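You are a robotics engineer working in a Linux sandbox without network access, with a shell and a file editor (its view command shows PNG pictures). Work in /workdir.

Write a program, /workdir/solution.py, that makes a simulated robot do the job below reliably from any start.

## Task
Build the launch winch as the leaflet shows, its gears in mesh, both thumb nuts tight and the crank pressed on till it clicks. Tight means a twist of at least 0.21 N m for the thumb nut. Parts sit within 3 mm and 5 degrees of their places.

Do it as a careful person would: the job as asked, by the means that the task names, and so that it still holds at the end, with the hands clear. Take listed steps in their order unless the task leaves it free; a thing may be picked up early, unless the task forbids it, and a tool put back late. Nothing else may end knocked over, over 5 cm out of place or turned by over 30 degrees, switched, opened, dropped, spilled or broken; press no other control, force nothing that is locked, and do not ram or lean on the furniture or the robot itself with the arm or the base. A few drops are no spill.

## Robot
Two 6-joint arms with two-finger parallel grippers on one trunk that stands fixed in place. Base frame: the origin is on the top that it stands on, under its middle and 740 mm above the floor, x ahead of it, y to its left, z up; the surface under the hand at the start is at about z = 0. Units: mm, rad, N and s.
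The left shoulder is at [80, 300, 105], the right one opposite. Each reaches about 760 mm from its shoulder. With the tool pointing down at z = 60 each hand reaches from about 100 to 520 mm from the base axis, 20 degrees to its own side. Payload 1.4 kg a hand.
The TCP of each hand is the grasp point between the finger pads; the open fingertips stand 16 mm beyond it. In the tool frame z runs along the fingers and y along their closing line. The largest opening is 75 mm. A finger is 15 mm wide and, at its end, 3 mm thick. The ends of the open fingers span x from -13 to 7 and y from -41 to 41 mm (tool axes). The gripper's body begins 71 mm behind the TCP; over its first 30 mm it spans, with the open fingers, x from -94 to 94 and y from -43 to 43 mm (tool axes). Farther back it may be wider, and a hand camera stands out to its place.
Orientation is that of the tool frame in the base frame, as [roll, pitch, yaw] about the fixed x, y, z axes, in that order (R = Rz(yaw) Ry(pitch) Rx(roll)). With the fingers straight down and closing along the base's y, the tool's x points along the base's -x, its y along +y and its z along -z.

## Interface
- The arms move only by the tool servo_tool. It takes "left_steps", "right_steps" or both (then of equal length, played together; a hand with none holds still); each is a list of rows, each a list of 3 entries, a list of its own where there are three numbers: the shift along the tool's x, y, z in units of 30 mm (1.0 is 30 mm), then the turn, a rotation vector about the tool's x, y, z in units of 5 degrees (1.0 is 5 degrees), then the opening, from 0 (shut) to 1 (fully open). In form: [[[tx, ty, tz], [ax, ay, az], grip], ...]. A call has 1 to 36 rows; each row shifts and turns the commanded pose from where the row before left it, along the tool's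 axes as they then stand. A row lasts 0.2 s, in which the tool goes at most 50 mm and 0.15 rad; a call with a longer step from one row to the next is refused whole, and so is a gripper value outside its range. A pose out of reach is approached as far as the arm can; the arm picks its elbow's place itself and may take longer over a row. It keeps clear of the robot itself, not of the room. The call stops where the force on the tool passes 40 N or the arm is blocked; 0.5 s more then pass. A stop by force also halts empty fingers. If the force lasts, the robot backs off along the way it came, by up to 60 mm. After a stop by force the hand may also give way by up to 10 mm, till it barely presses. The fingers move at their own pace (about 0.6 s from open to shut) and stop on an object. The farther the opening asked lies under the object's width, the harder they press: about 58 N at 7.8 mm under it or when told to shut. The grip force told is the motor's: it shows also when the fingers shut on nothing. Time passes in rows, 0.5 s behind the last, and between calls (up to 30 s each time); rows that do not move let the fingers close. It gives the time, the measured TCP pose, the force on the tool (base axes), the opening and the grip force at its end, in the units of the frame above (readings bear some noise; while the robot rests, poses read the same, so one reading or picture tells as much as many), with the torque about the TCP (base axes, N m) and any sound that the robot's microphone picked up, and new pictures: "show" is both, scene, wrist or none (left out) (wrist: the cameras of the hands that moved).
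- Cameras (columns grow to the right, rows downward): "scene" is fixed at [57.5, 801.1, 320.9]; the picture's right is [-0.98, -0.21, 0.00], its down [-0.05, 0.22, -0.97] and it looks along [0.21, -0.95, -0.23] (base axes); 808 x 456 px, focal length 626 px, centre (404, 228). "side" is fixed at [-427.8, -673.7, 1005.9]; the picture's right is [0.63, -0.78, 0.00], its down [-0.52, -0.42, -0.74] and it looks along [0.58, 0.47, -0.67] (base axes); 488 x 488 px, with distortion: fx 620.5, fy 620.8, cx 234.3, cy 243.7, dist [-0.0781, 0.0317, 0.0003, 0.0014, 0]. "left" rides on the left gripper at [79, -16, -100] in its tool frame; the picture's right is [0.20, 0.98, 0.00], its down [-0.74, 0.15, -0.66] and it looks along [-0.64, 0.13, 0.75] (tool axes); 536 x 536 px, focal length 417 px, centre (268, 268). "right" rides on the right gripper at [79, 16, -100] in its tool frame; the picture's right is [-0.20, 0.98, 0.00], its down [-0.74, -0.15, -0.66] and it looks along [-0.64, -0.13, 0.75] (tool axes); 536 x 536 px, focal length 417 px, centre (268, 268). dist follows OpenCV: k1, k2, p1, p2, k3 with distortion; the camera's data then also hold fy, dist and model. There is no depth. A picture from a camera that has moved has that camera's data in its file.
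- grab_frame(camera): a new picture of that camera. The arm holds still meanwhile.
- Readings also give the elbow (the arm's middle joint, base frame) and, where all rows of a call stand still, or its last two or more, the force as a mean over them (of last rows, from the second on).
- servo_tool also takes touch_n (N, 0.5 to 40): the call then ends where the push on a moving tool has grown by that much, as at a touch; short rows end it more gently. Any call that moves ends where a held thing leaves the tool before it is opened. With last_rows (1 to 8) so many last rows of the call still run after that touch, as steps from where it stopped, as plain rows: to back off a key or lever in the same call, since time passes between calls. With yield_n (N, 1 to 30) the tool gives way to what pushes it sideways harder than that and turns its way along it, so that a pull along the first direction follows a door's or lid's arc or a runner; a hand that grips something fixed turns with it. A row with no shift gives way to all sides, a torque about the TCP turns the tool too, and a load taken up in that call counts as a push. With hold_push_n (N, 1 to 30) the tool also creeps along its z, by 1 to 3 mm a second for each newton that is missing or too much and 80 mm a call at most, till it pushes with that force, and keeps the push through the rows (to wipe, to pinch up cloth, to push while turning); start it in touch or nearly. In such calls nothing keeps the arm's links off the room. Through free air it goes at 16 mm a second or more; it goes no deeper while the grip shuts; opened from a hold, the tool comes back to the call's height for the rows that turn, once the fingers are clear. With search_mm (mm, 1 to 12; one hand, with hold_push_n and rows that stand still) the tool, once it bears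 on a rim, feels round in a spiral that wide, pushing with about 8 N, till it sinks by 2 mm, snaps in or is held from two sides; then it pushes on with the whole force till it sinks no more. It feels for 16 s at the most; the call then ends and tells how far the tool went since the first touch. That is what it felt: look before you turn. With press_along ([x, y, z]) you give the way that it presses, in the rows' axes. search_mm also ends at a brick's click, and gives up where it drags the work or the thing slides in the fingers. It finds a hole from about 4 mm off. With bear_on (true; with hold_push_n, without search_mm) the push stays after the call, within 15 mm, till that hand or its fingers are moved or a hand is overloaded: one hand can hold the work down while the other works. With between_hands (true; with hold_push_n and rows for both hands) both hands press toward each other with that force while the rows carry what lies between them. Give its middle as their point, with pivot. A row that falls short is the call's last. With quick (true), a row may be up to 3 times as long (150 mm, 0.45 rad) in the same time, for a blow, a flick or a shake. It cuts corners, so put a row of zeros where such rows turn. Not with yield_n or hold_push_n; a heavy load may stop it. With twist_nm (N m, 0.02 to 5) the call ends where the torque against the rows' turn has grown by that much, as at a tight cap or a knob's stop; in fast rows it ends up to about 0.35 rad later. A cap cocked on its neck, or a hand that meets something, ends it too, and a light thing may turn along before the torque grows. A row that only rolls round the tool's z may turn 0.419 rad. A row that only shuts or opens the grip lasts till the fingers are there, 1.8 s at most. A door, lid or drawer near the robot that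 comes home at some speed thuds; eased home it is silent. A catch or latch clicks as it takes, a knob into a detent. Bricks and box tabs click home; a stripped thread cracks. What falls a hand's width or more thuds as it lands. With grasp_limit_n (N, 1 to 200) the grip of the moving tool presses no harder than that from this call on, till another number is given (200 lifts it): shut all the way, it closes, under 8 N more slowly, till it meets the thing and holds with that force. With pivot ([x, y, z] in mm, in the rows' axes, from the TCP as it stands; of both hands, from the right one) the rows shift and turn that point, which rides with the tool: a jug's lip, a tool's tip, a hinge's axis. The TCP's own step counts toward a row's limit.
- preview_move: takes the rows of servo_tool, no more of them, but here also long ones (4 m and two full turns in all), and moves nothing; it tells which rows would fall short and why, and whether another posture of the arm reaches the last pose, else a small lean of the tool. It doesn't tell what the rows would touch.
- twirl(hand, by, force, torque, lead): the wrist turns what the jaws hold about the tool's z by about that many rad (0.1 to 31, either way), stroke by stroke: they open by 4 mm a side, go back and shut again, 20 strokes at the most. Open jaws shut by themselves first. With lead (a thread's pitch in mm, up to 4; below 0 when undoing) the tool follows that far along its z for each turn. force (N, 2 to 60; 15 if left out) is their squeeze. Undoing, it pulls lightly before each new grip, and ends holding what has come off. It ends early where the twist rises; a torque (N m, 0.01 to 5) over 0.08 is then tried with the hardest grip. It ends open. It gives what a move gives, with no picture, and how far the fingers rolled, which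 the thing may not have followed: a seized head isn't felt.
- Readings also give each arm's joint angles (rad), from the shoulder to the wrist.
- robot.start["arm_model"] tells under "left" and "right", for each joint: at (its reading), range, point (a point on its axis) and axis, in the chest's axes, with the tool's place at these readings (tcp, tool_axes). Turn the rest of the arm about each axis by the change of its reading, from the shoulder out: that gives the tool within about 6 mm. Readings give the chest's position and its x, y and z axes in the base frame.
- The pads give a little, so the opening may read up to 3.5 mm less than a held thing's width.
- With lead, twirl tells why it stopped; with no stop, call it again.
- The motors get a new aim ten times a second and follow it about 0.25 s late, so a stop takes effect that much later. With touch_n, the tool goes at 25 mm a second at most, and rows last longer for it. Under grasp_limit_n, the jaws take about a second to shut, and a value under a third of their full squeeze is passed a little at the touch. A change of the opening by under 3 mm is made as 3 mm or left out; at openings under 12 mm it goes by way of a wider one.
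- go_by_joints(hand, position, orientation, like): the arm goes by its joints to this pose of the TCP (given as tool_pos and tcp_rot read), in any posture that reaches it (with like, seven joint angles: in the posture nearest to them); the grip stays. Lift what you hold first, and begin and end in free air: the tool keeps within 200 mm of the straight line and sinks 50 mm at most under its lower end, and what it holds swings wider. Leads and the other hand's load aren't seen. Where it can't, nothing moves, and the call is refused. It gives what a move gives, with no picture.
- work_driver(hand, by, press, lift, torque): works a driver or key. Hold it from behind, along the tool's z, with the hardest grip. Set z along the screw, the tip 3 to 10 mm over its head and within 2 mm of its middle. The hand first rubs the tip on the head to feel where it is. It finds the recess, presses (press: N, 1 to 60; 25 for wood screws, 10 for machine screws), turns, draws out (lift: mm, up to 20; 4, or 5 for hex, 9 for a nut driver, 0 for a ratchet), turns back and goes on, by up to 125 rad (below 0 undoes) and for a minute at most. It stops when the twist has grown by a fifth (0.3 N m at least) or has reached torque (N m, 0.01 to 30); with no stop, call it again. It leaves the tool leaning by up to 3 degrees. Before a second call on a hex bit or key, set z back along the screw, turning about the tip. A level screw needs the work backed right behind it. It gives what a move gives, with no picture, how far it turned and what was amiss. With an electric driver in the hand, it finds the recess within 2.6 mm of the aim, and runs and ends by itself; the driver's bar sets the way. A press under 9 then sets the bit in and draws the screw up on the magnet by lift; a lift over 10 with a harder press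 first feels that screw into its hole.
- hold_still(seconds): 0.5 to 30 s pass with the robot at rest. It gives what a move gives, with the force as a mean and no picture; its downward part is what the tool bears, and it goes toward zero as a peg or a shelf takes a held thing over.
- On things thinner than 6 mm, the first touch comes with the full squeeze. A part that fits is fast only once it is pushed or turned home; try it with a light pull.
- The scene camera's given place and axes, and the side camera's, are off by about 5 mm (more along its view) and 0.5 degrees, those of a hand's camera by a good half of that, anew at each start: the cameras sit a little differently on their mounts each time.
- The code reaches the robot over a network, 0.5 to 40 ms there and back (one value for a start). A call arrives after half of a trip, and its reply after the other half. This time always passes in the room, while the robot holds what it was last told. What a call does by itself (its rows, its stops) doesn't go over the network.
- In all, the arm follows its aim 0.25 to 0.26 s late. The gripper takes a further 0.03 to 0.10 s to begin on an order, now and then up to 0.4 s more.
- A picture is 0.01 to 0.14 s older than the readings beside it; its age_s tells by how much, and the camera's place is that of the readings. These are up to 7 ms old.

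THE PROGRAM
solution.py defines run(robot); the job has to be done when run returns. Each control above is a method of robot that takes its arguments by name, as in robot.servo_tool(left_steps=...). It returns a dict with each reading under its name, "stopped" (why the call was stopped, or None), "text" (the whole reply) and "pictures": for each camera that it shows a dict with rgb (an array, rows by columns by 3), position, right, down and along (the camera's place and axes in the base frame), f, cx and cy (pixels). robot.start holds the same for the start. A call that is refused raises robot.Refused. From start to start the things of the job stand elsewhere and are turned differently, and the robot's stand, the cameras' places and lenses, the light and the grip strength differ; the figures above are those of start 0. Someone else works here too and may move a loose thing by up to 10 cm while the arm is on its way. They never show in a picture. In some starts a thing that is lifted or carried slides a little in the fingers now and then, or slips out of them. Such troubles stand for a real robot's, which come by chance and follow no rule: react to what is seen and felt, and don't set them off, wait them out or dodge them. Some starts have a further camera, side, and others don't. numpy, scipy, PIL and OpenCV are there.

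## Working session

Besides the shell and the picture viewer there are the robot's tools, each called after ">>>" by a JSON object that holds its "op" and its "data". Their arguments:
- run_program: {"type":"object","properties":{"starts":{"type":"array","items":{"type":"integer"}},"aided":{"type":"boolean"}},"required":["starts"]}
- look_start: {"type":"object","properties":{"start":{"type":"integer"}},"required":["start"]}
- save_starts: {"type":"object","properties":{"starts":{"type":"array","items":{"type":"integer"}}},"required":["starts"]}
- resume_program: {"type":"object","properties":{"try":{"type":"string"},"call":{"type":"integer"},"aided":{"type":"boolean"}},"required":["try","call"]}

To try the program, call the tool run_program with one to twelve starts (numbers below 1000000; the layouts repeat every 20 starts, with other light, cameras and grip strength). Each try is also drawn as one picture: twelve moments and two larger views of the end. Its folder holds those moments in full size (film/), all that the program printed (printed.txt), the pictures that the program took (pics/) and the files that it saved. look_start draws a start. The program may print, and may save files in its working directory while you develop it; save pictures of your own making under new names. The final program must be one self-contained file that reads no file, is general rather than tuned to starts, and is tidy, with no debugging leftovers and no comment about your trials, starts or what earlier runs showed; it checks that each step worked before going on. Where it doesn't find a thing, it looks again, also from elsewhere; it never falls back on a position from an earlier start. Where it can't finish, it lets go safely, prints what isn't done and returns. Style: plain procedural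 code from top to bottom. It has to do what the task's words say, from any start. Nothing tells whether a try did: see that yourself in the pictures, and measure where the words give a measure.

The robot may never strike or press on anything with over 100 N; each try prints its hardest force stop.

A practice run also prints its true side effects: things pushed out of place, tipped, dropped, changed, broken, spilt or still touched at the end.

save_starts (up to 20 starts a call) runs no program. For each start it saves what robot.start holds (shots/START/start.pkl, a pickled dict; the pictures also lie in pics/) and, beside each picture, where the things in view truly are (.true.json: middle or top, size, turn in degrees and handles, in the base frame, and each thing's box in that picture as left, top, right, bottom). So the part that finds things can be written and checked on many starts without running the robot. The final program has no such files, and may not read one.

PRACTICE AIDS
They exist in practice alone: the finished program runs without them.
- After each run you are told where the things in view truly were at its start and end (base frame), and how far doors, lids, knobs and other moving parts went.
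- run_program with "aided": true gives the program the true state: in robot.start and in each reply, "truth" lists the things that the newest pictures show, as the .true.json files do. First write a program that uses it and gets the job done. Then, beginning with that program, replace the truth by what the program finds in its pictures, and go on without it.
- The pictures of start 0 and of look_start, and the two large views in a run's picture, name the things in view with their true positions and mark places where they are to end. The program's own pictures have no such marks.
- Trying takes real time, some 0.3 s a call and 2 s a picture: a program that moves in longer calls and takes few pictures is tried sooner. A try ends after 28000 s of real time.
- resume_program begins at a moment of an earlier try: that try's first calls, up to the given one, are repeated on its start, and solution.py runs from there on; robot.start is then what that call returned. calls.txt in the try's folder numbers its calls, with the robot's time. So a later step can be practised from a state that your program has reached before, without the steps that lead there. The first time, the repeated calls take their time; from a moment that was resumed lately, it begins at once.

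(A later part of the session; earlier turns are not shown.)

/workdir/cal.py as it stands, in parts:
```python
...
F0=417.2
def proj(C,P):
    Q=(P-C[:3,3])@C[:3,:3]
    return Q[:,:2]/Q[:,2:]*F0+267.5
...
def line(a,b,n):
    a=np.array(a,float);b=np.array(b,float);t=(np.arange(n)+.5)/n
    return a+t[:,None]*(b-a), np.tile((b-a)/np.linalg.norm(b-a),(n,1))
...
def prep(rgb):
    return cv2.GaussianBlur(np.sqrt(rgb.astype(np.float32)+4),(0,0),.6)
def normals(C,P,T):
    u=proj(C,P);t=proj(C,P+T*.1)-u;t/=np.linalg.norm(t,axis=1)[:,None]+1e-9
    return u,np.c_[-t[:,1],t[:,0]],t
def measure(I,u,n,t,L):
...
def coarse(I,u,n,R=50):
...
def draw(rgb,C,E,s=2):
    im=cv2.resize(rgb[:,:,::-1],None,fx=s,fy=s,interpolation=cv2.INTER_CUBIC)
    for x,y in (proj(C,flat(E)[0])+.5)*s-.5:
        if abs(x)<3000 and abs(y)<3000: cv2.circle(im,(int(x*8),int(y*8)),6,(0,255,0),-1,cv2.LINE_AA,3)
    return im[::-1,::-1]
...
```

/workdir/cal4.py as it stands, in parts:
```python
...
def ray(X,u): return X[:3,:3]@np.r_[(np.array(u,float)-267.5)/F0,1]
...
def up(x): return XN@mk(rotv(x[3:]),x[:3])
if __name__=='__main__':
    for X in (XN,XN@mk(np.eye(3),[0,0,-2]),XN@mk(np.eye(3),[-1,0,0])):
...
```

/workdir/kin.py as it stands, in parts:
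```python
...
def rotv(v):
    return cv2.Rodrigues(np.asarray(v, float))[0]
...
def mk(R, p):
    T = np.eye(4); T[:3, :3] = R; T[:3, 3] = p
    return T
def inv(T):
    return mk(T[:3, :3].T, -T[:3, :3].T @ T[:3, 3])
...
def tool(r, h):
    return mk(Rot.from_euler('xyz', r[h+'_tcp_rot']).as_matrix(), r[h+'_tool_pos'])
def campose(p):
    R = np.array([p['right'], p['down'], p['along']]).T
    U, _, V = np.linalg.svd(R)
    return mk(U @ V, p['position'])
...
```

>>> {"op": "run_program", "data": {"starts": [0], "aided": true}}

```text
start 0: the program ran to its end; ended at 176 s after 93 calls; force stops 0; side effects: none; picture: runs/005_start0/film.png
truly, at the start (base frame, mm): steel axle middle [225.0, 190.0, 44.0], turned -90.0 degrees; steel axle middle [225.0, 154.0, 44.0], turned -90.0 degrees; steel axle middle [225.0, 118.0, 44.0], turned -90.0 degrees; pinion shaft middle [226.0, 253.0, 51.0], turned 113.0 degrees; short spacer middle [279.0, -307.0, 14.0], turned 7.0 degrees; double gear middle [438.0, -292.0, 32.0], turned -101.0 degrees; double gear middle [374.0, 253.0, 27.0], turned 85.0 degrees; drum gear middle [300.0, -240.0, 23.0], turned -80.0 degrees; bridge plate middle [408.0, -60.0, 23.0], turned -90.0 degrees; thumb nut middle [355.0, 77.0, 16.0], turned 159.0 degrees; thumb nut middle [407.0, -364.0, 16.0], turned -155.0 degrees; winch crank middle [430.0, 119.0, 19.0], turned -155.0 degrees; duster middle [281.0, 464.0, 18.0], its own corners [[375.0, 516.0, 5.0], [372.0, 429.0, 10.0], [190.0, 457.0, 1.0], [243.0, 550.0, 1.0]], 25% lying open; winch frame middle [285.0, -60.0, 51.0], turned -90.0 degrees; winch board middle [320.0, -60.0, 11.0], turned -90.0 degrees; teal t-shirt middle [293.0, -561.0, 32.0], its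 own corners (two of the hem, then the upper outer ends) [[214.0, -565.0, 1.0], [286.0, -557.0, 1.0], [342.0, -659.0, 1.0], [238.0, -484.0, 1.0]], the middle of its top edge [377.0, -583.0, 5.0], 21% lying open
truly, at the end (base frame, mm): steel axle middle [225.0, 190.0, 44.0], turned -90.0 degrees; steel axle middle [225.0, 154.0, 44.0], turned -90.0 degrees; steel axle middle [225.0, 118.0, 44.0], turned -90.0 degrees; pinion shaft middle [226.0, 253.0, 51.0], turned 113.0 degrees; short spacer middle [279.0, -307.0, 14.0], turned 7.0 degrees; tall spacer middle [236.0, -255.0, 18.0], turned -154.0 degrees; double gear middle [438.0, -292.0, 32.0], turned -101.0 degrees; double gear middle [374.0, 253.0, 27.0], turned 85.0 degrees; drum gear middle [300.0, -240.0, 23.0], turned -80.0 degrees; bridge plate middle [408.0, -60.0, 23.0], turned -90.0 degrees; thumb nut middle [355.0, 77.0, 16.0], turned 159.0 degrees; thumb nut middle [407.0, -364.0, 16.0], turned -155.0 degrees; winch crank middle [430.0, 119.0, 19.0], turned -155.0 degrees; winch frame middle [285.0, -60.0, 51.0], turned -90.0 degrees; winch board middle [320.0, -60.0, 11.0], turned -90.0 degrees; winch leaflet middle [590.0, -48.0, 133.0], turned -90.0 degrees
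 [ 408. -370.  115.] [ 9.8 -1.6 -1.3] None clock: 47.0
nut [ 408. -370.   56.] [-7.9  1.  -0.2] None clock: 48.5
 [375. 259. 115.] [ 8.5 -1.  -6.8] None clock: 98.9
 [380. 260. 115.] [-7.8 -0.9  5.5] None clock: 101.2
 [452. 114. 115.] [12.5  8.2  4.1] None clock: 103.5
 [446. 116. 115.] [-2.5 -0.5 42.8] None clock: 105.9
 [436. 122. 115.] [ 7.1 -0.7 -2.6] None clock: 107.8
crank [436. 122.  58.] [-7.9 -0.1  0.4] None clock: 109.4
 [427. 128. 115.] [ 24.6  -5.4 -11. ] None clock: 134.3
crank [427. 128.  57.] [ -2.5  -4.3 -57.4] None clock: 135.2
```

```bash
cd /workdir; python3 -c "
from kin import *
s,log=pickle.load(open('runs/005_start0/log.pkl','rb'))
print([(i,t[0],t[3][t[1]+'_grip_width']) for i,t in enumerate(log)])
out=[]
for i,(tag,h,T,r) in enumerate(log):
    if tag in('finger','other'): continue
    m=cv2.resize(r['pictures'][h]['rgb'][50:290,148:388],(360,360),interpolation=cv2.INTER_CUBIC)[::-1,::-1,::-1].copy()
    cv2.putText(m,f'{i}',(2,12),0,.45,(255,255,0)); out.append(m)
while len(out)%5: out.append(out[0]*0)
cv2.imwrite('v/a.png',np.vstack([np.hstack(out[i:i+5]) for i in range(0,len(out),5)]))
"
```

```text
[(0, 'finger', 75.0), (1, 'finger', 60.0), (2, 'finger', 45.0), (3, 'finger', 30.0), (4, 'finger', 15.0), (5, 'finger', 0.0), (6, 'finger', 75.0), (7, 'finger', 60.0), (8, 'finger', 45.0), (9, 'finger', 30.0), (10, 'finger', 15.0), (11, 'finger', 0.0), (12, 'blue', 74.2), (13, 'blue', 74.2), (14, 'blue', 74.2), (15, 'nut', 74.2), (16, 'nut', 74.2), (17, 'short', 74.2), (18, 'short', 74.2), (19, 'tall', 74.2), (20, 'tall', 74.2), (21, 'red', 74.2), (22, 'red', 74.2), (23, 'green', 74.5), (24, 'green', 74.5), (25, 'crank', 74.8), (26, 'crank', 74.5), (27, 'crank', 74.5), (28, 'crank', 74.5), (29, 'crank', 74.5), (30, 'crank', 74.5), (31, 'pinion',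 74.5), (32, 'pinion', 74.5), (33, 'axle', 74.5), (34, 'axle', 74.5), (35, 'axle', 74.5), (36, 'other', 74.2), (37, 'other', 74.5), (38, 'other', 74.5)]
```

View /workdir/v/a.png

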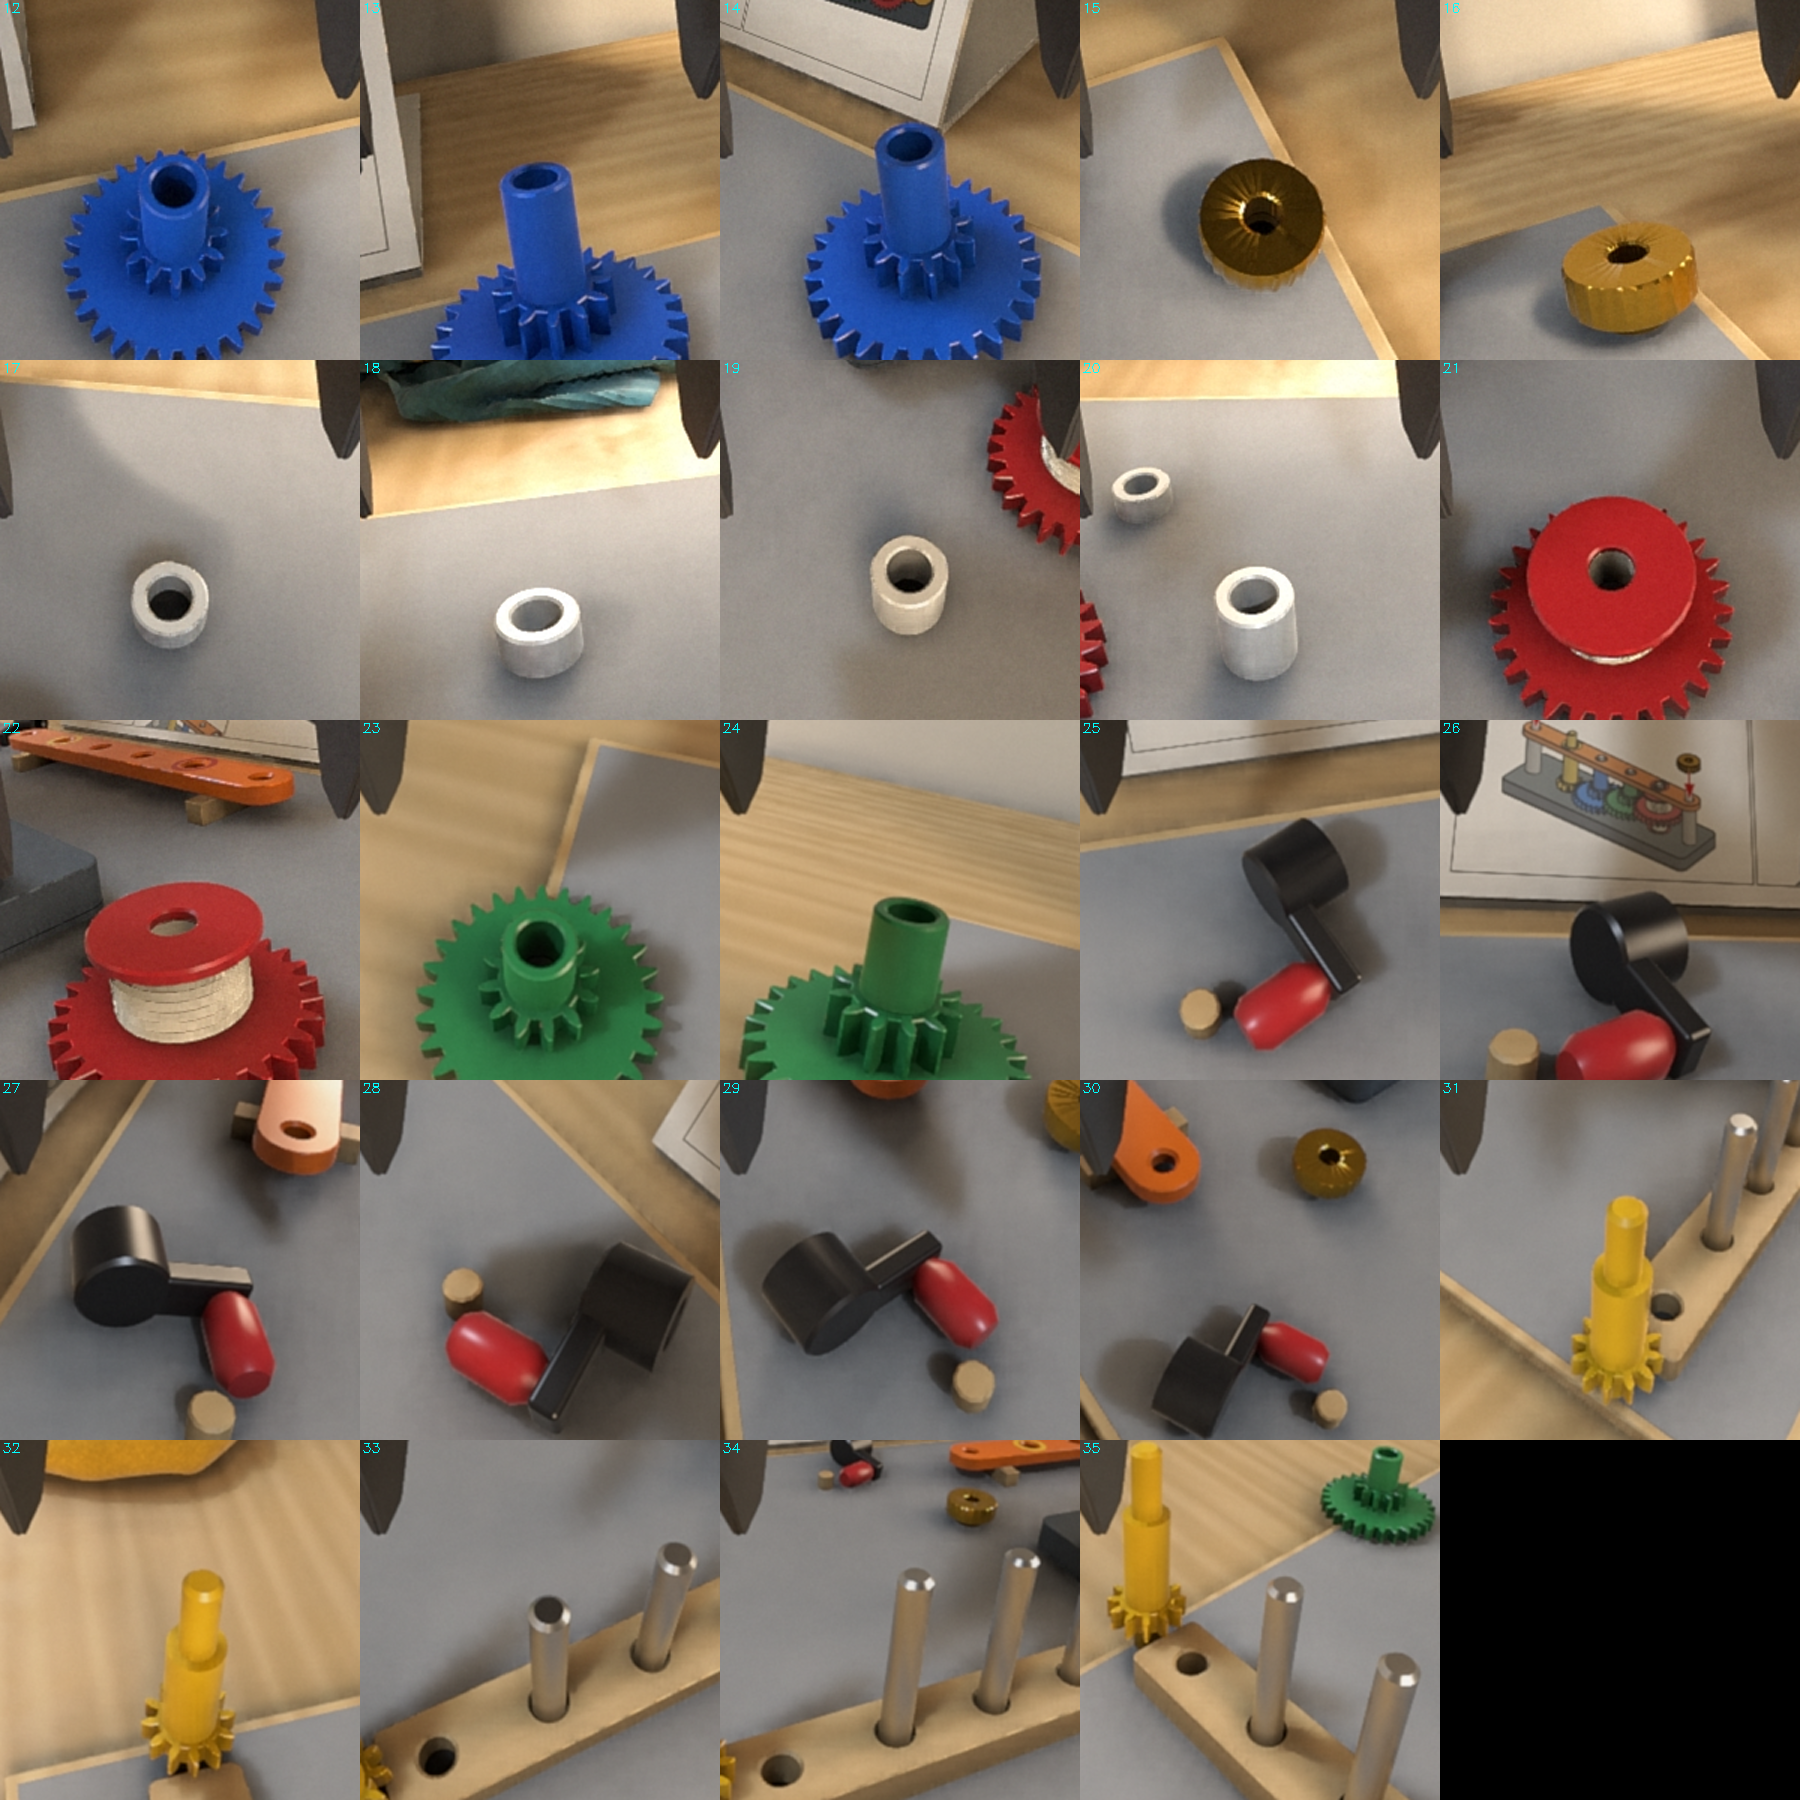

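```bash
cd /workdir; python3 -c "
from kin import *
s,log=pickle.load(open('runs/005_start0/log.pkl','rb'))
g=lambda i,c:np.ascontiguousarray((255*(log[i][3]['pictures'][c]['rgb'][:,:,::-1]/255.)**.7).astype(np.uint8))
print(log[36][3]['pictures'].keys())
cv2.imwrite('v/a.png',np.vstack([np.hstack([g(2,'right'),g(3,'right'),g(4,'right')])[150:],np.hstack([g(37,'left')[::-1,::-1],g(38,'left')[::-1,::-1],g(11,'left')])]))
"
```

```text
dict_keys(['scene', 'right'])
```

View /workdir/v/a.png

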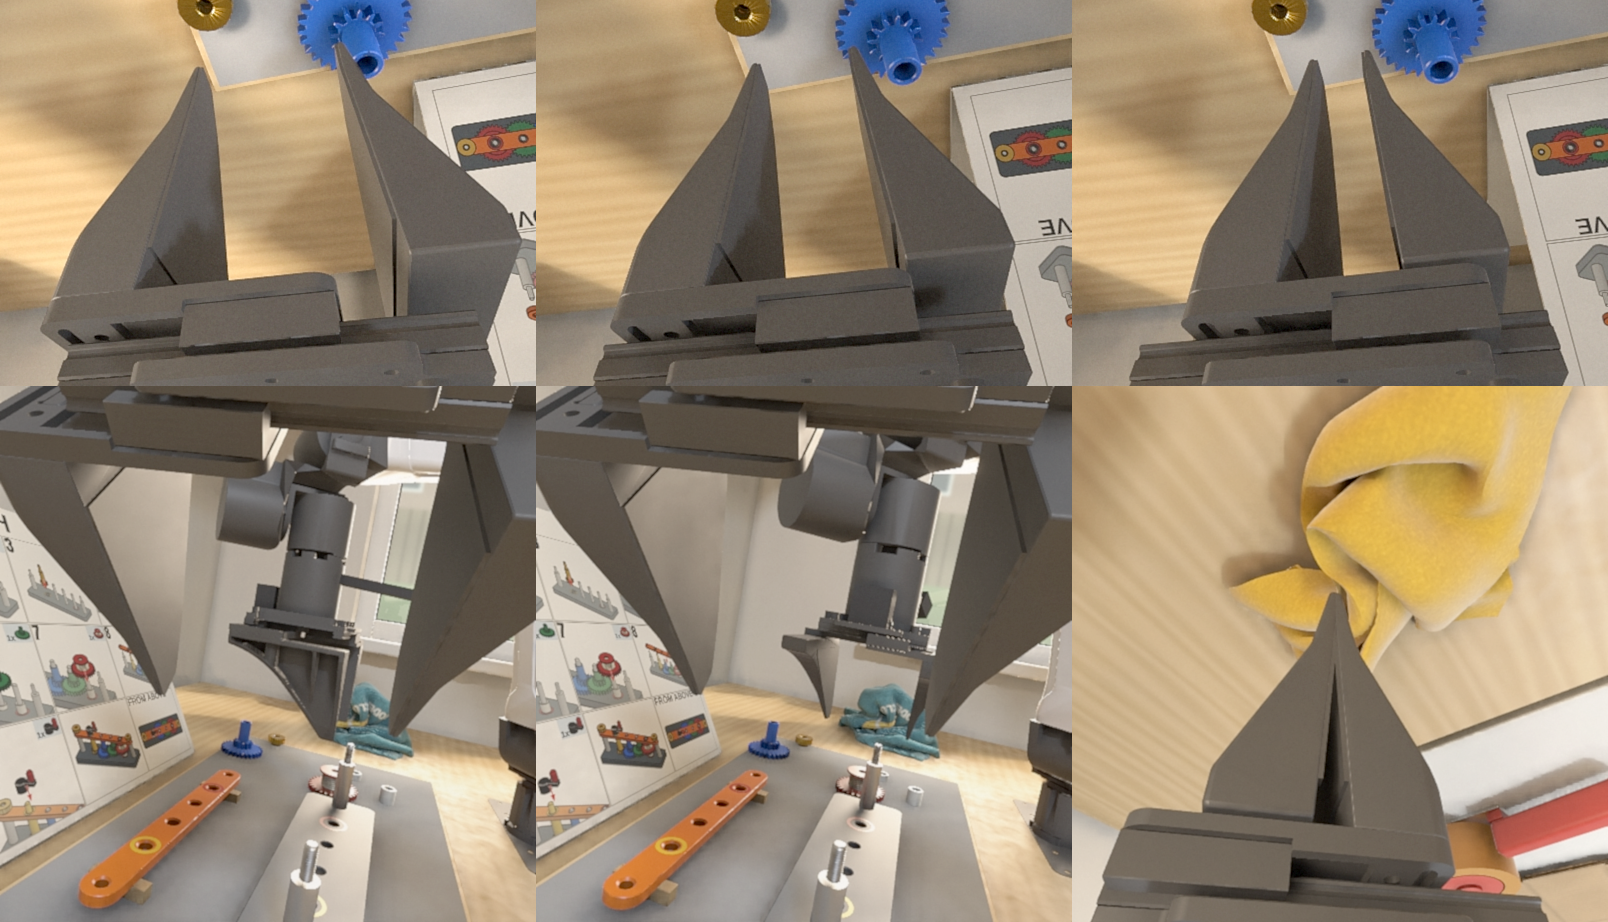

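```bash
cd /workdir; cat > cal5.py <<'EOF'
from cal4 import *
MY=np.diag([1.,-1,1,1]);MX=np.diag([-1.,1,1,1])
P0=dict(A=[6.5,0,16],B=[-4,0,16.5],A2=[6,2.6,16.5],K=[7,7,-8],M=[11,27,-48],N=[14,30,-62],B2=[-17,.5,4],D=[-45,3,-42],E=[15,3,-55])
def edges(P,w):
    o=[]
    for s in(1,-1):
        v={k:(np.array(p)+[0,w/2,0])*[1,s,1] for k,p in P.items()}
        L=[('A2','K',10),('K','M',14)]
        if s<0 and w>10 or w>50:L+=[('A','B',4),('B','B2',6),('B2','D',14)]
        if s>0 and 10<w<20:L+=[('A','E',14)]
        L+=[('A','A2',1)]
        for a,b,n in L:
            o.append(line(v[a]+(v[b]-v[a])*.06,v[b]+(v[a]-v[b])*.06,n))
    return np.vstack([a for a,b in o]),np.vstack([b for a,b in o])
def load():
    V=[]
    def add(key,p,h,r,w):
        X=inv(tool(r,h))@campose(p);rgb=p['rgb']
        if h=='left':X=MY@X@MX;rgb=rgb[:,::-1]
        V.append(dict(key=key,X0=X,I=prep(np.ascontiguousarray(rgb)),rgb=np.ascontiguousarray(rgb),w=w))
    for i in range(20):
        s=pickle.load(open(f'shots/{i}/start.pkl','rb'))
        for h in('right','left'):add((i,h),s['pictures'][h],h,s,75)
    s,log=pickle.load(open('runs/005_start0/log.pkl','rb'))
    for tag,h,T,r in log[:12]:add((0,h),r['pictures'][h],h,r,r[h+'_grip_width'])
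    return V
if __name__=='__main__':
    V=load();keys=sorted({v['key'] for v in V});XS={k:np.zeros(6) for k in keys};P={k:np.array(p,float) for k,p in P0.items()};X0={}
    for v in V:X0.setdefault(v['key'],v['X0'])
    cam=lambda k,x:X0[k]@mk(rotv(x[3:]),x[:3])
    for v in V[:40]:
        u,n,t=normals(v['X0'],*edges(P,75));d=coarse(v['I'],u,n,20);XS[v['key']][:2]=-d*125/F0
    for L in(8,6,5,4,3,3,2,2):
        for v in V:
            u,n,t=normals(cam(v['key'],XS[v['key']]),*edges(P,v['w']));d,g=measure(v['I'],u,n,t,L);v['m']=(u+d[:,None]*n,n,np.minimum(g,1)**.5*((u>3).all(1)&(u<532).all(1)))
        def res(x):
            Pp=dict(zip(P,x[:27].reshape(-1,3)));Y=dict(zip(keys,x[27:].reshape(-1,6)));E={w:edges(Pp,w)[0] for w in {v['w'] for v in V}}
            o=[((proj(cam(v['key'],Y[v['key']]),E[v['w']])-v['m'][0])*v['m'][1]).sum(1)*v['m'][2] for v in V]
            return np.r_[np.concatenate(o),(x[:27]-np.ravel(list(P0.values())))/10,(x[27:].reshape(-1,6)*[.1,.1,.06,60,60,60]).ravel()]
        x=np.r_[np.ravel(list(P.values())),np.ravel([XS[k] for k in keys])]
        for it in range(2):
            r0=res(x);w=1/np.sqrt(1+(r0/(L/4))**2);w[-len(x):]=1
            Jm=np.array([(res(x+np.eye(len(x))[i]*1e-4)-r0)/1e-4 for i in range(len(x))]).T*w[:,None]
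            x-=np.linalg.solve(Jm.T@Jm,Jm.T@(r0*w))
        P=dict(zip(P,x[:27].reshape(-1,3)));XS=dict(zip(keys,x[27:].reshape(-1,6)));print(L,np.median(np.abs(r0)).round(3))
    print({k:p.round(2).tolist() for k,p in P.items()})
    Y=np.array(list(XS.values()));print(Y.mean(0).round(3),Y.std(0).round(4))
    for k in[(0,'right'),(0,'left'),(12,'right'),(12,'left')]:print(k,XS[k][:3].round(1),np.degrees(XS[k][3:]).round(2))
    cv2.imwrite('v/a.png',np.hstack([draw(V[k]['rgb'],cam(V[k]['key'],XS[V[k]['key']]),{0:edges(P,V[k]['w'])})[100:750] for k in(4,44)]))
EOF
time python3 cal5.py
```

```text
8 0.598
6 0.192
5 0.191
4 0.133
3 0.166
3 0.185
2 0.138
2 0.132
{'A': [5.52, -0.01, 14.81], 'B': [-5.08, 0.09, 15.13], 'A2': [5.97, 2.29, 17.29], 'K': [5.94, 8.61, -17.07], 'M': [12.31, 22.53, -46.31], 'N': [14.0, 30.0, -62.0], 'B2': [-17.78, 0.12, 1.13], 'D': [-52.7, 2.5, -37.55], 'E': [15.3, 2.8, -54.97]}
[-0.769 -0.196  0.217  0.     0.002 -0.   ] [2.1943 1.7471 2.8774 0.007  0.0044 0.0035]
(0, 'right') [-3.2 -1.9 -3.3] [-1.78  0.98 -0.11]
(0, 'left') [-2.9  0.7 -0.9] [-0.09 -0.03  0.06]
(12, 'right') [-1.2 -1.4  2.3] [-0.18  0.1   0.13]
(12, 'left') [ 3.7 -1.9 -4.6] [ 0.2   0.35 -0.1 ]
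real	0m13.499s
user	0m14.883s
sys	0m0.380s
```

View /workdir/v/a.png

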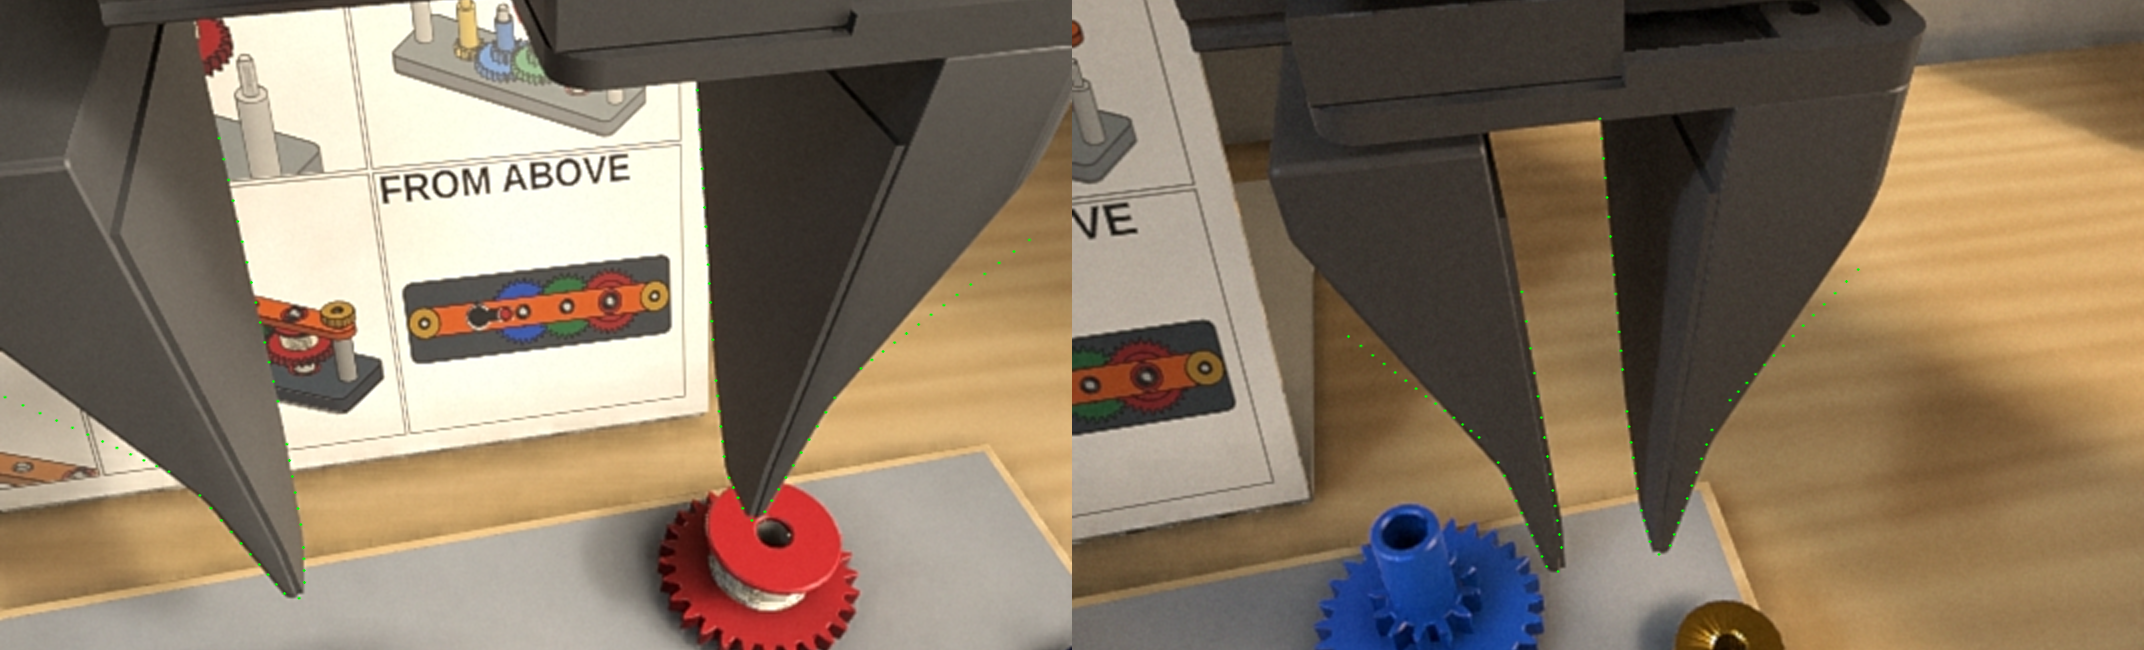

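```bash
cd /workdir; python3 -c "
from cal4 import *
X=XN@mk(np.eye(3),[0,2.,-2])
def tri(a,b,w):
    r=least_squares(lambda p:np.r_[proj(X,((p+[0,w/2,0])*[1,-1,1])[None])[0]-a,proj(X,(p+[0,w/2,0])[None])[0]-b],[10,15,0.]);print(r.x.round(1),r.fun.round(1))
tri((215,265),(321,254),15);tri((137,382),(425,365),15);tri((122,277),(429,232),75);tri((241,210),(296,201),15);tri((153,225),(389,185),75)
def tri2(a,w,b,w2,s):
    r=least_squares(lambda p:np.r_[proj(X,((p+[0,w/2,0])*[1,s,1])[None])[0]-a,proj(X,((p+[0,w2/2,0])*[1,s,1])[None])[0]-b],[10,15,0.]);print(r.x.round(1),r.fun.round(1))
tri2((137,382),15,(20,398),75,-1);tri2((215,265),15,(122,277),75,-1);tri2((321,254),15,(429,232),75,1)
"
```

```text
[ 1.4  8.3 -8.3] [ 0.5  2.9 -0.4 -2.8]
[ -7.6  28.5 -42.2] [ 1.1  9.2 -1.  -8.4]
[ 0.2  9.7 -5.2] [ 0.3  2.1 -0.3 -1.9]
[-0.5  2.5 24. ] [ 0.1  0.3 -0.1 -0.3]
[ 2.5  3.8 19.1] [ 0.1  0.8 -0.1 -0.8]
[  3.5  22.6 -47.7] [ 0.1  0.7 -0.1 -0.7]
[ 1.9  8.6 -6.8] [-0.2 -1.4  0.2  1.4]
[  2.9   8.4 -10.3] [-0.4 -2.4  0.4  2.3]
```

```bash
cd /workdir; python3 - <<'EOF'
import re
s=open('cal5.py').read()
s=s.replace("K=[7,7,-8],M=[11,27,-48],N=[14,30,-62]","K=[4,8.3,-8],M=[5,22.6,-48],K2=[4,8.3,-8],M2=[5,22.6,-48],S=[0,0,0],R=[0,0,0]")
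s=s.replace("def edges(P,w):\n    o=[]","""def onz(u,z):
    X=XN@mk(np.eye(3),[0,2.,-2]);d=ray(X,u);p=X[:3,3]+d*(z-X[2,3])/d[2];return [p[0],0,z]
P0['S']=onz((120,440),-63);P0['R']=onz((350,469),-72)
def edges(P,w):
    o=[]
    if w>70:
        o+=[line(np.array(P['S'])+[0,-36,0],np.array(P['S'])+[0,-3,0],1)] if 0 else []
        o+=[line(np.array(P['R'])*[1,0,1]+[0,9,0],np.array(P['R'])*[1,0,1]+[0,30,0],10),line(np.array(P['S'])*[1,0,1]+[0,-8,0],np.array(P['S'])*[1,0,1]+[0,-2,0],4)]""")
s=s.replace("L=[('A2','K',10),('K','M',14)]","L=[('A2','K',10),('K','M',14)] if s>0 else [('A2','K2',10),('K2','M2',14)]")
s=s.replace("27","NP").replace("def load():","NP=3*len(P0)\ndef load():").replace("for L in(8,6,5,4,3,3,2,2)","for L in(12,10,8,6,5,4,3,3,2,2)")
open('cal5.py','w').write(s)
EOF
time python3 cal5.py
```

```text
12 0.742
10 0.382
8 0.272
6 0.26
5 0.262
4 0.223
3 0.227
3 0.244
2 0.198
2 0.187
{'A': [4.6, -0.45, 13.88], 'B': [-6.29, -0.17, 14.73], 'A2': [4.47, 2.42, 15.83], 'K': [1.89, 8.47, -9.04], 'M': [-16.26, 19.11, -34.28], 'K2': [4.7, 6.46, -8.33], 'M2': [21.64, -8.38, -23.68], 'S': [42.31, 0.0, -81.72], 'R': [37.06, 0.0, -84.32], 'B2': [-18.85, -0.11, 1.1], 'D': [-52.72, 2.42, -34.92], 'E': [5.73, 4.16, -54.9]}
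[-0.463  0.865  1.595 -0.     0.002 -0.003] [2.0684 2.3773 2.3448 0.0179 0.0119 0.0047]
(0, 'right') [ 0.7  0.  -1.8] [-1.48 -0.39 -0.22]
(0, 'left') [-1.2  0.5  0.9] [-0.61 -0.58  0.07]
(12, 'right') [-2.8  2.4  3.1] [ 0.83  0.84 -0.08]
(12, 'left') [ 5.3 -5.2 -1.8] [-1.41 -0.18 -0.12]
real	0m17.042s
user	0m19.133s
sys	0m0.256s
```

View /workdir/v/a.png

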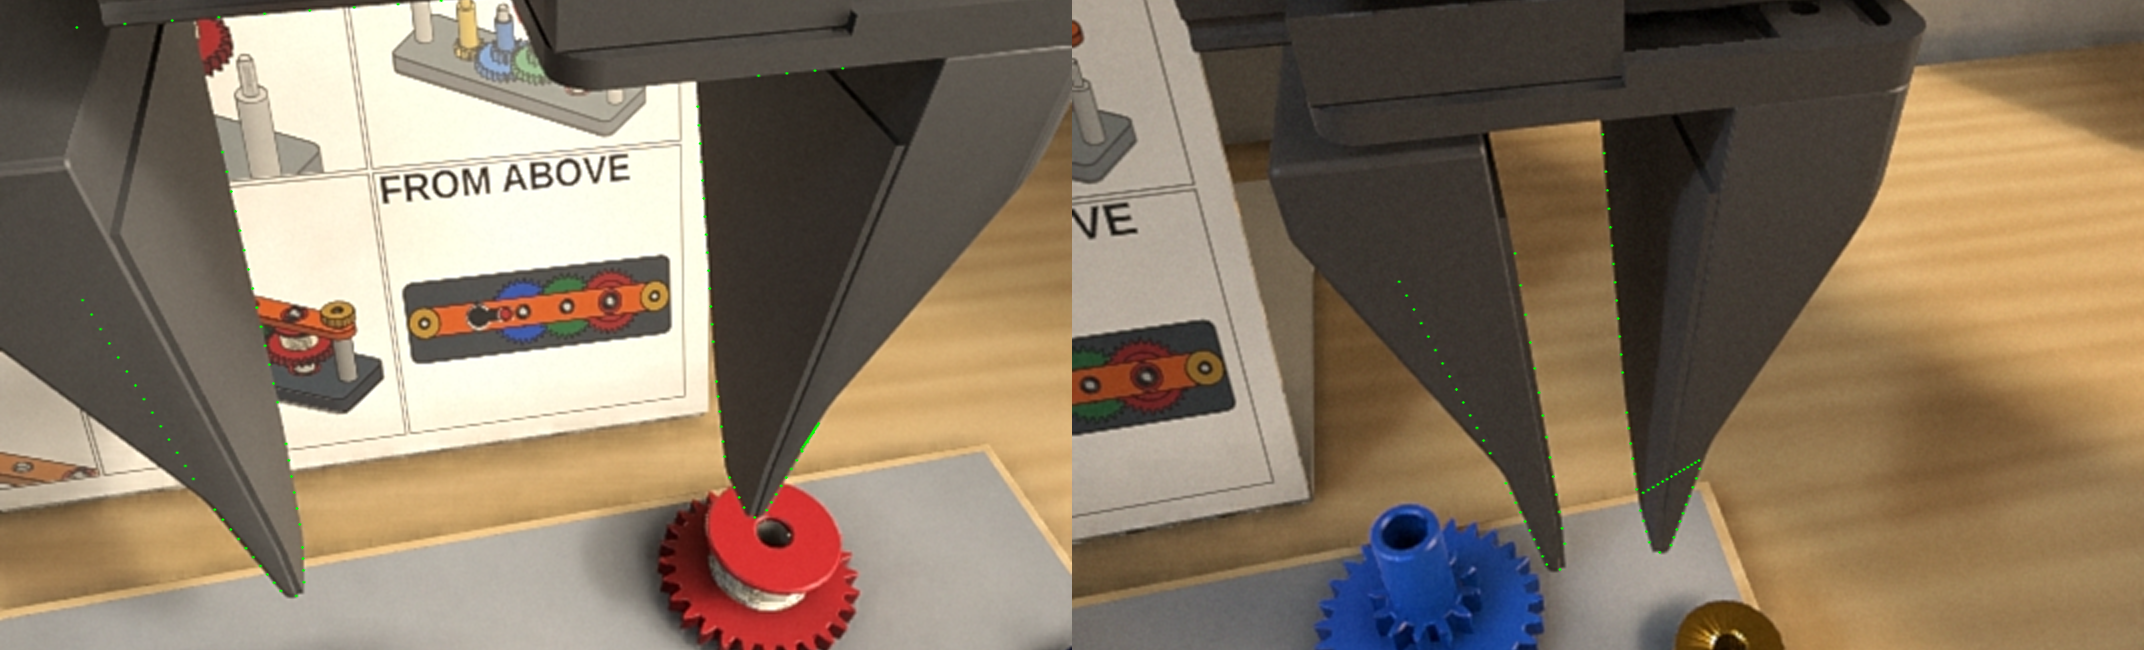

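```bash
cd /workdir; cat > cal6.py <<'EOF'
from cal5 import load,MY,MX
from cal4 import *
P0=dict(A=[5.5,0,15],B=[-5,0,15.5],A2=[5.5,2.8,16],K=[4.5,8.3,-8],M=[4,24,-48],K2=[4.5,8.3,-8],M2=[4,22.6,-48],B2=[-17.8,.1,1.1],D=[-52.7,2.5,-37.5],E=[12,3,-55],S=[22,0,-68.5],R=[20,0,-75.5])
FIX={('M',2),('M2',2),('D',2),('E',2),('S',1),('R',1),('B2',2)}
def segs(P,w):
    o=[]
    if w>70:o+=[(P['R']+[0,9,0],P['R']+[0,30,0],10),(P['S']+[0,-12,0],P['S']+[0,-2,0],6)]
    for s in(1,-1):
        v={k:(p+[0,w/2,0])*[1,s,1] for k,p in P.items()}
        L=[('A2','K',10),('K','M',14)] if s>0 else [('A2','K2',10),('K2','M2',14)]
        if s<0 and w>10 or w>50:L+=[('A','B',4),('B','B2',6),('B2','D',14)]
        if s>0 and 10<w<20:L+=[('A','E',14)]
        L+=[('A','A2',1)]
        o+=[(v[a],v[b],n) for a,b,n in L]
    return o
def edges(P,w):
    o=[line(a+(b-a)*.08,b+(a-b)*.08,n) for a,b,n in segs(P,w)]
    return np.vstack([a for a,b in o]),np.vstack([b for a,b in o])
NP=3*len(P0)
if __name__=='__main__':
    V=load();keys=sorted({v['key'] for v in V});XS={k:np.zeros(6) for k in keys};P={k:np.array(p,float) for k,p in P0.items()};X0={}
    def onx(u,x):
        X=XN@mk(np.eye(3),[0,2.,-2]);d=ray(X,u);p=X[:3,3]+d*(x-X[0,3])/d[0];return np.array([p[0],0,p[2]])
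    P['S']=onx((120,440),20);P['R']=onx((350,469),18)
    x0=np.ravel(list(P.values()));pw=np.array([10 if (k,i) in FIX else .3 for k in P for i in range(3)])
    for v in V:X0.setdefault(v['key'],v['X0'])
    cam=lambda k,x:X0[k]@mk(rotv(x[3:]),x[:3])
    for v in V[:40]:
        best=[]
        E=edges(P,75)
        for dz in(-6,-3,0,3,6):
            x=np.array([0,0,dz,0,0,0.]);u,n,t=normals(cam(v['key'],x),*E)
            for dx in np.arange(-5,5.1,1):
                for dy in np.arange(-5,5.1,1):
                    x=np.array([dx,dy,dz,0,0,0.]);u=proj(cam(v['key'],x),E[0]);a=(u+2*n).astype(np.float32)[None];b=(u-2*n).astype(np.float32)[None]
                    best.append((np.minimum(np.linalg.norm(cv2.remap(v['I'],a,None,1)-cv2.remap(v['I'],b,None,1),axis=2),3).sum(),dx,dy,dz))
        XS[v['key']][:3]=max(best)[1:]
    for L in(8,8,6,5,4,3,3,2,2):
        for v in V:
            u,n,t=normals(cam(v['key'],XS[v['key']]),*edges(P,v['w']));d,g=measure(v['I'],u,n,t,L);v['m']=(u+d[:,None]*n,np.minimum(g,1)**.5*((u>3).all(1)&(u<532).all(1)))
        def res(x):
            Pp=dict(zip(P,x[:NP].reshape(-1,3)));Y=dict(zip(keys,x[NP:].reshape(-1,6)));E={w:edges(Pp,w) for w in {v['w'] for v in V}}
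            o=[]
            for v in V:
                u,n,t=normals(cam(v['key'],Y[v['key']]),*E[v['w']]);o.append(((u-v['m'][0])*n).sum(1)*v['m'][1])
            return np.r_[np.concatenate(o),(x[:NP]-x0)*pw,(x[NP:].reshape(-1,6)*[.4,.4,.25,200,200,200]).ravel()]
        x=np.r_[np.ravel(list(P.values())),np.ravel([XS[k] for k in keys])]
        for it in range(2):
            r0=res(x);w=1/np.sqrt(1+(r0/(L/4))**2);w[-len(x):]=1
            Jm=np.array([(res(x+np.eye(len(x))[i]*1e-4)-r0)/1e-4 for i in range(len(x))]).T*w[:,None]
            x-=np.linalg.solve(Jm.T@Jm,Jm.T@(r0*w))
        P=dict(zip(P,x[:NP].reshape(-1,3)));XS=dict(zip(keys,x[NP:].reshape(-1,6)));print(L,np.median(np.abs(r0)).round(3),np.percentile(np.abs(r0),90).round(2))
    print({k:p.round(2).tolist() for k,p in P.items()})
    Y=np.array(list(XS.values()));print(Y.mean(0).round(3),Y.std(0).round(4))
    for k in[(0,'right'),(0,'left'),(12,'right'),(12,'left')]:print(k,XS[k][:3].round(1),np.degrees(XS[k][3:]).round(2))
    cv2.imwrite('v/a.png',np.hstack([draw(V[k]['rgb'],cam(V[k]['key'],XS[V[k]['key']]),{0:edges(P,V[k]['w'])})[100:750] for k in(4,44)]))
EOF
time python3 cal6.py
```

```text
8 0.26 1.2
8 0.224 0.93
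6 0.18 0.78
5 0.164 0.72
4 0.148 0.62
3 0.136 0.55
3 0.128 0.58
2 0.115 0.45
2 0.113 0.44
{'A': [6.38, -0.09, 14.5], 'B': [-4.98, 0.09, 15.03], 'A2': [5.94, 2.82, 14.77], 'K': [5.74, 7.71, -12.07], 'M': [6.04, 22.51, -48.0], 'K2': [6.11, 7.38, -11.95], 'M2': [6.33, 22.14, -48.0], 'B2': [-17.61, 0.08, 1.1], 'D': [-52.57, 2.49, -37.5], 'E': [11.96, 3.3, -55.0], 'S': [11.22, 0.0, -66.67], 'R': [4.79, 0.0, -72.94]}
[-0.451 -0.134  0.018 -0.    -0.    -0.   ] [2.0484 1.7343 2.9927 0.003  0.0023 0.0031]
(0, 'right') [-1.1  2.2 -3.9] [-0.26  0.18 -0.15]
(0, 'left') [-2.7  0.9 -1.1] [-0.06 -0.1   0.08]
(12, 'right') [-0.9 -1.1  2.3] [-0.08 -0.02  0.11]
(12, 'left') [ 4.2 -1.8 -4.6] [ 0.22  0.16 -0.09]
real	0m19.614s
user	0m21.486s
sys	0m0.216s
```

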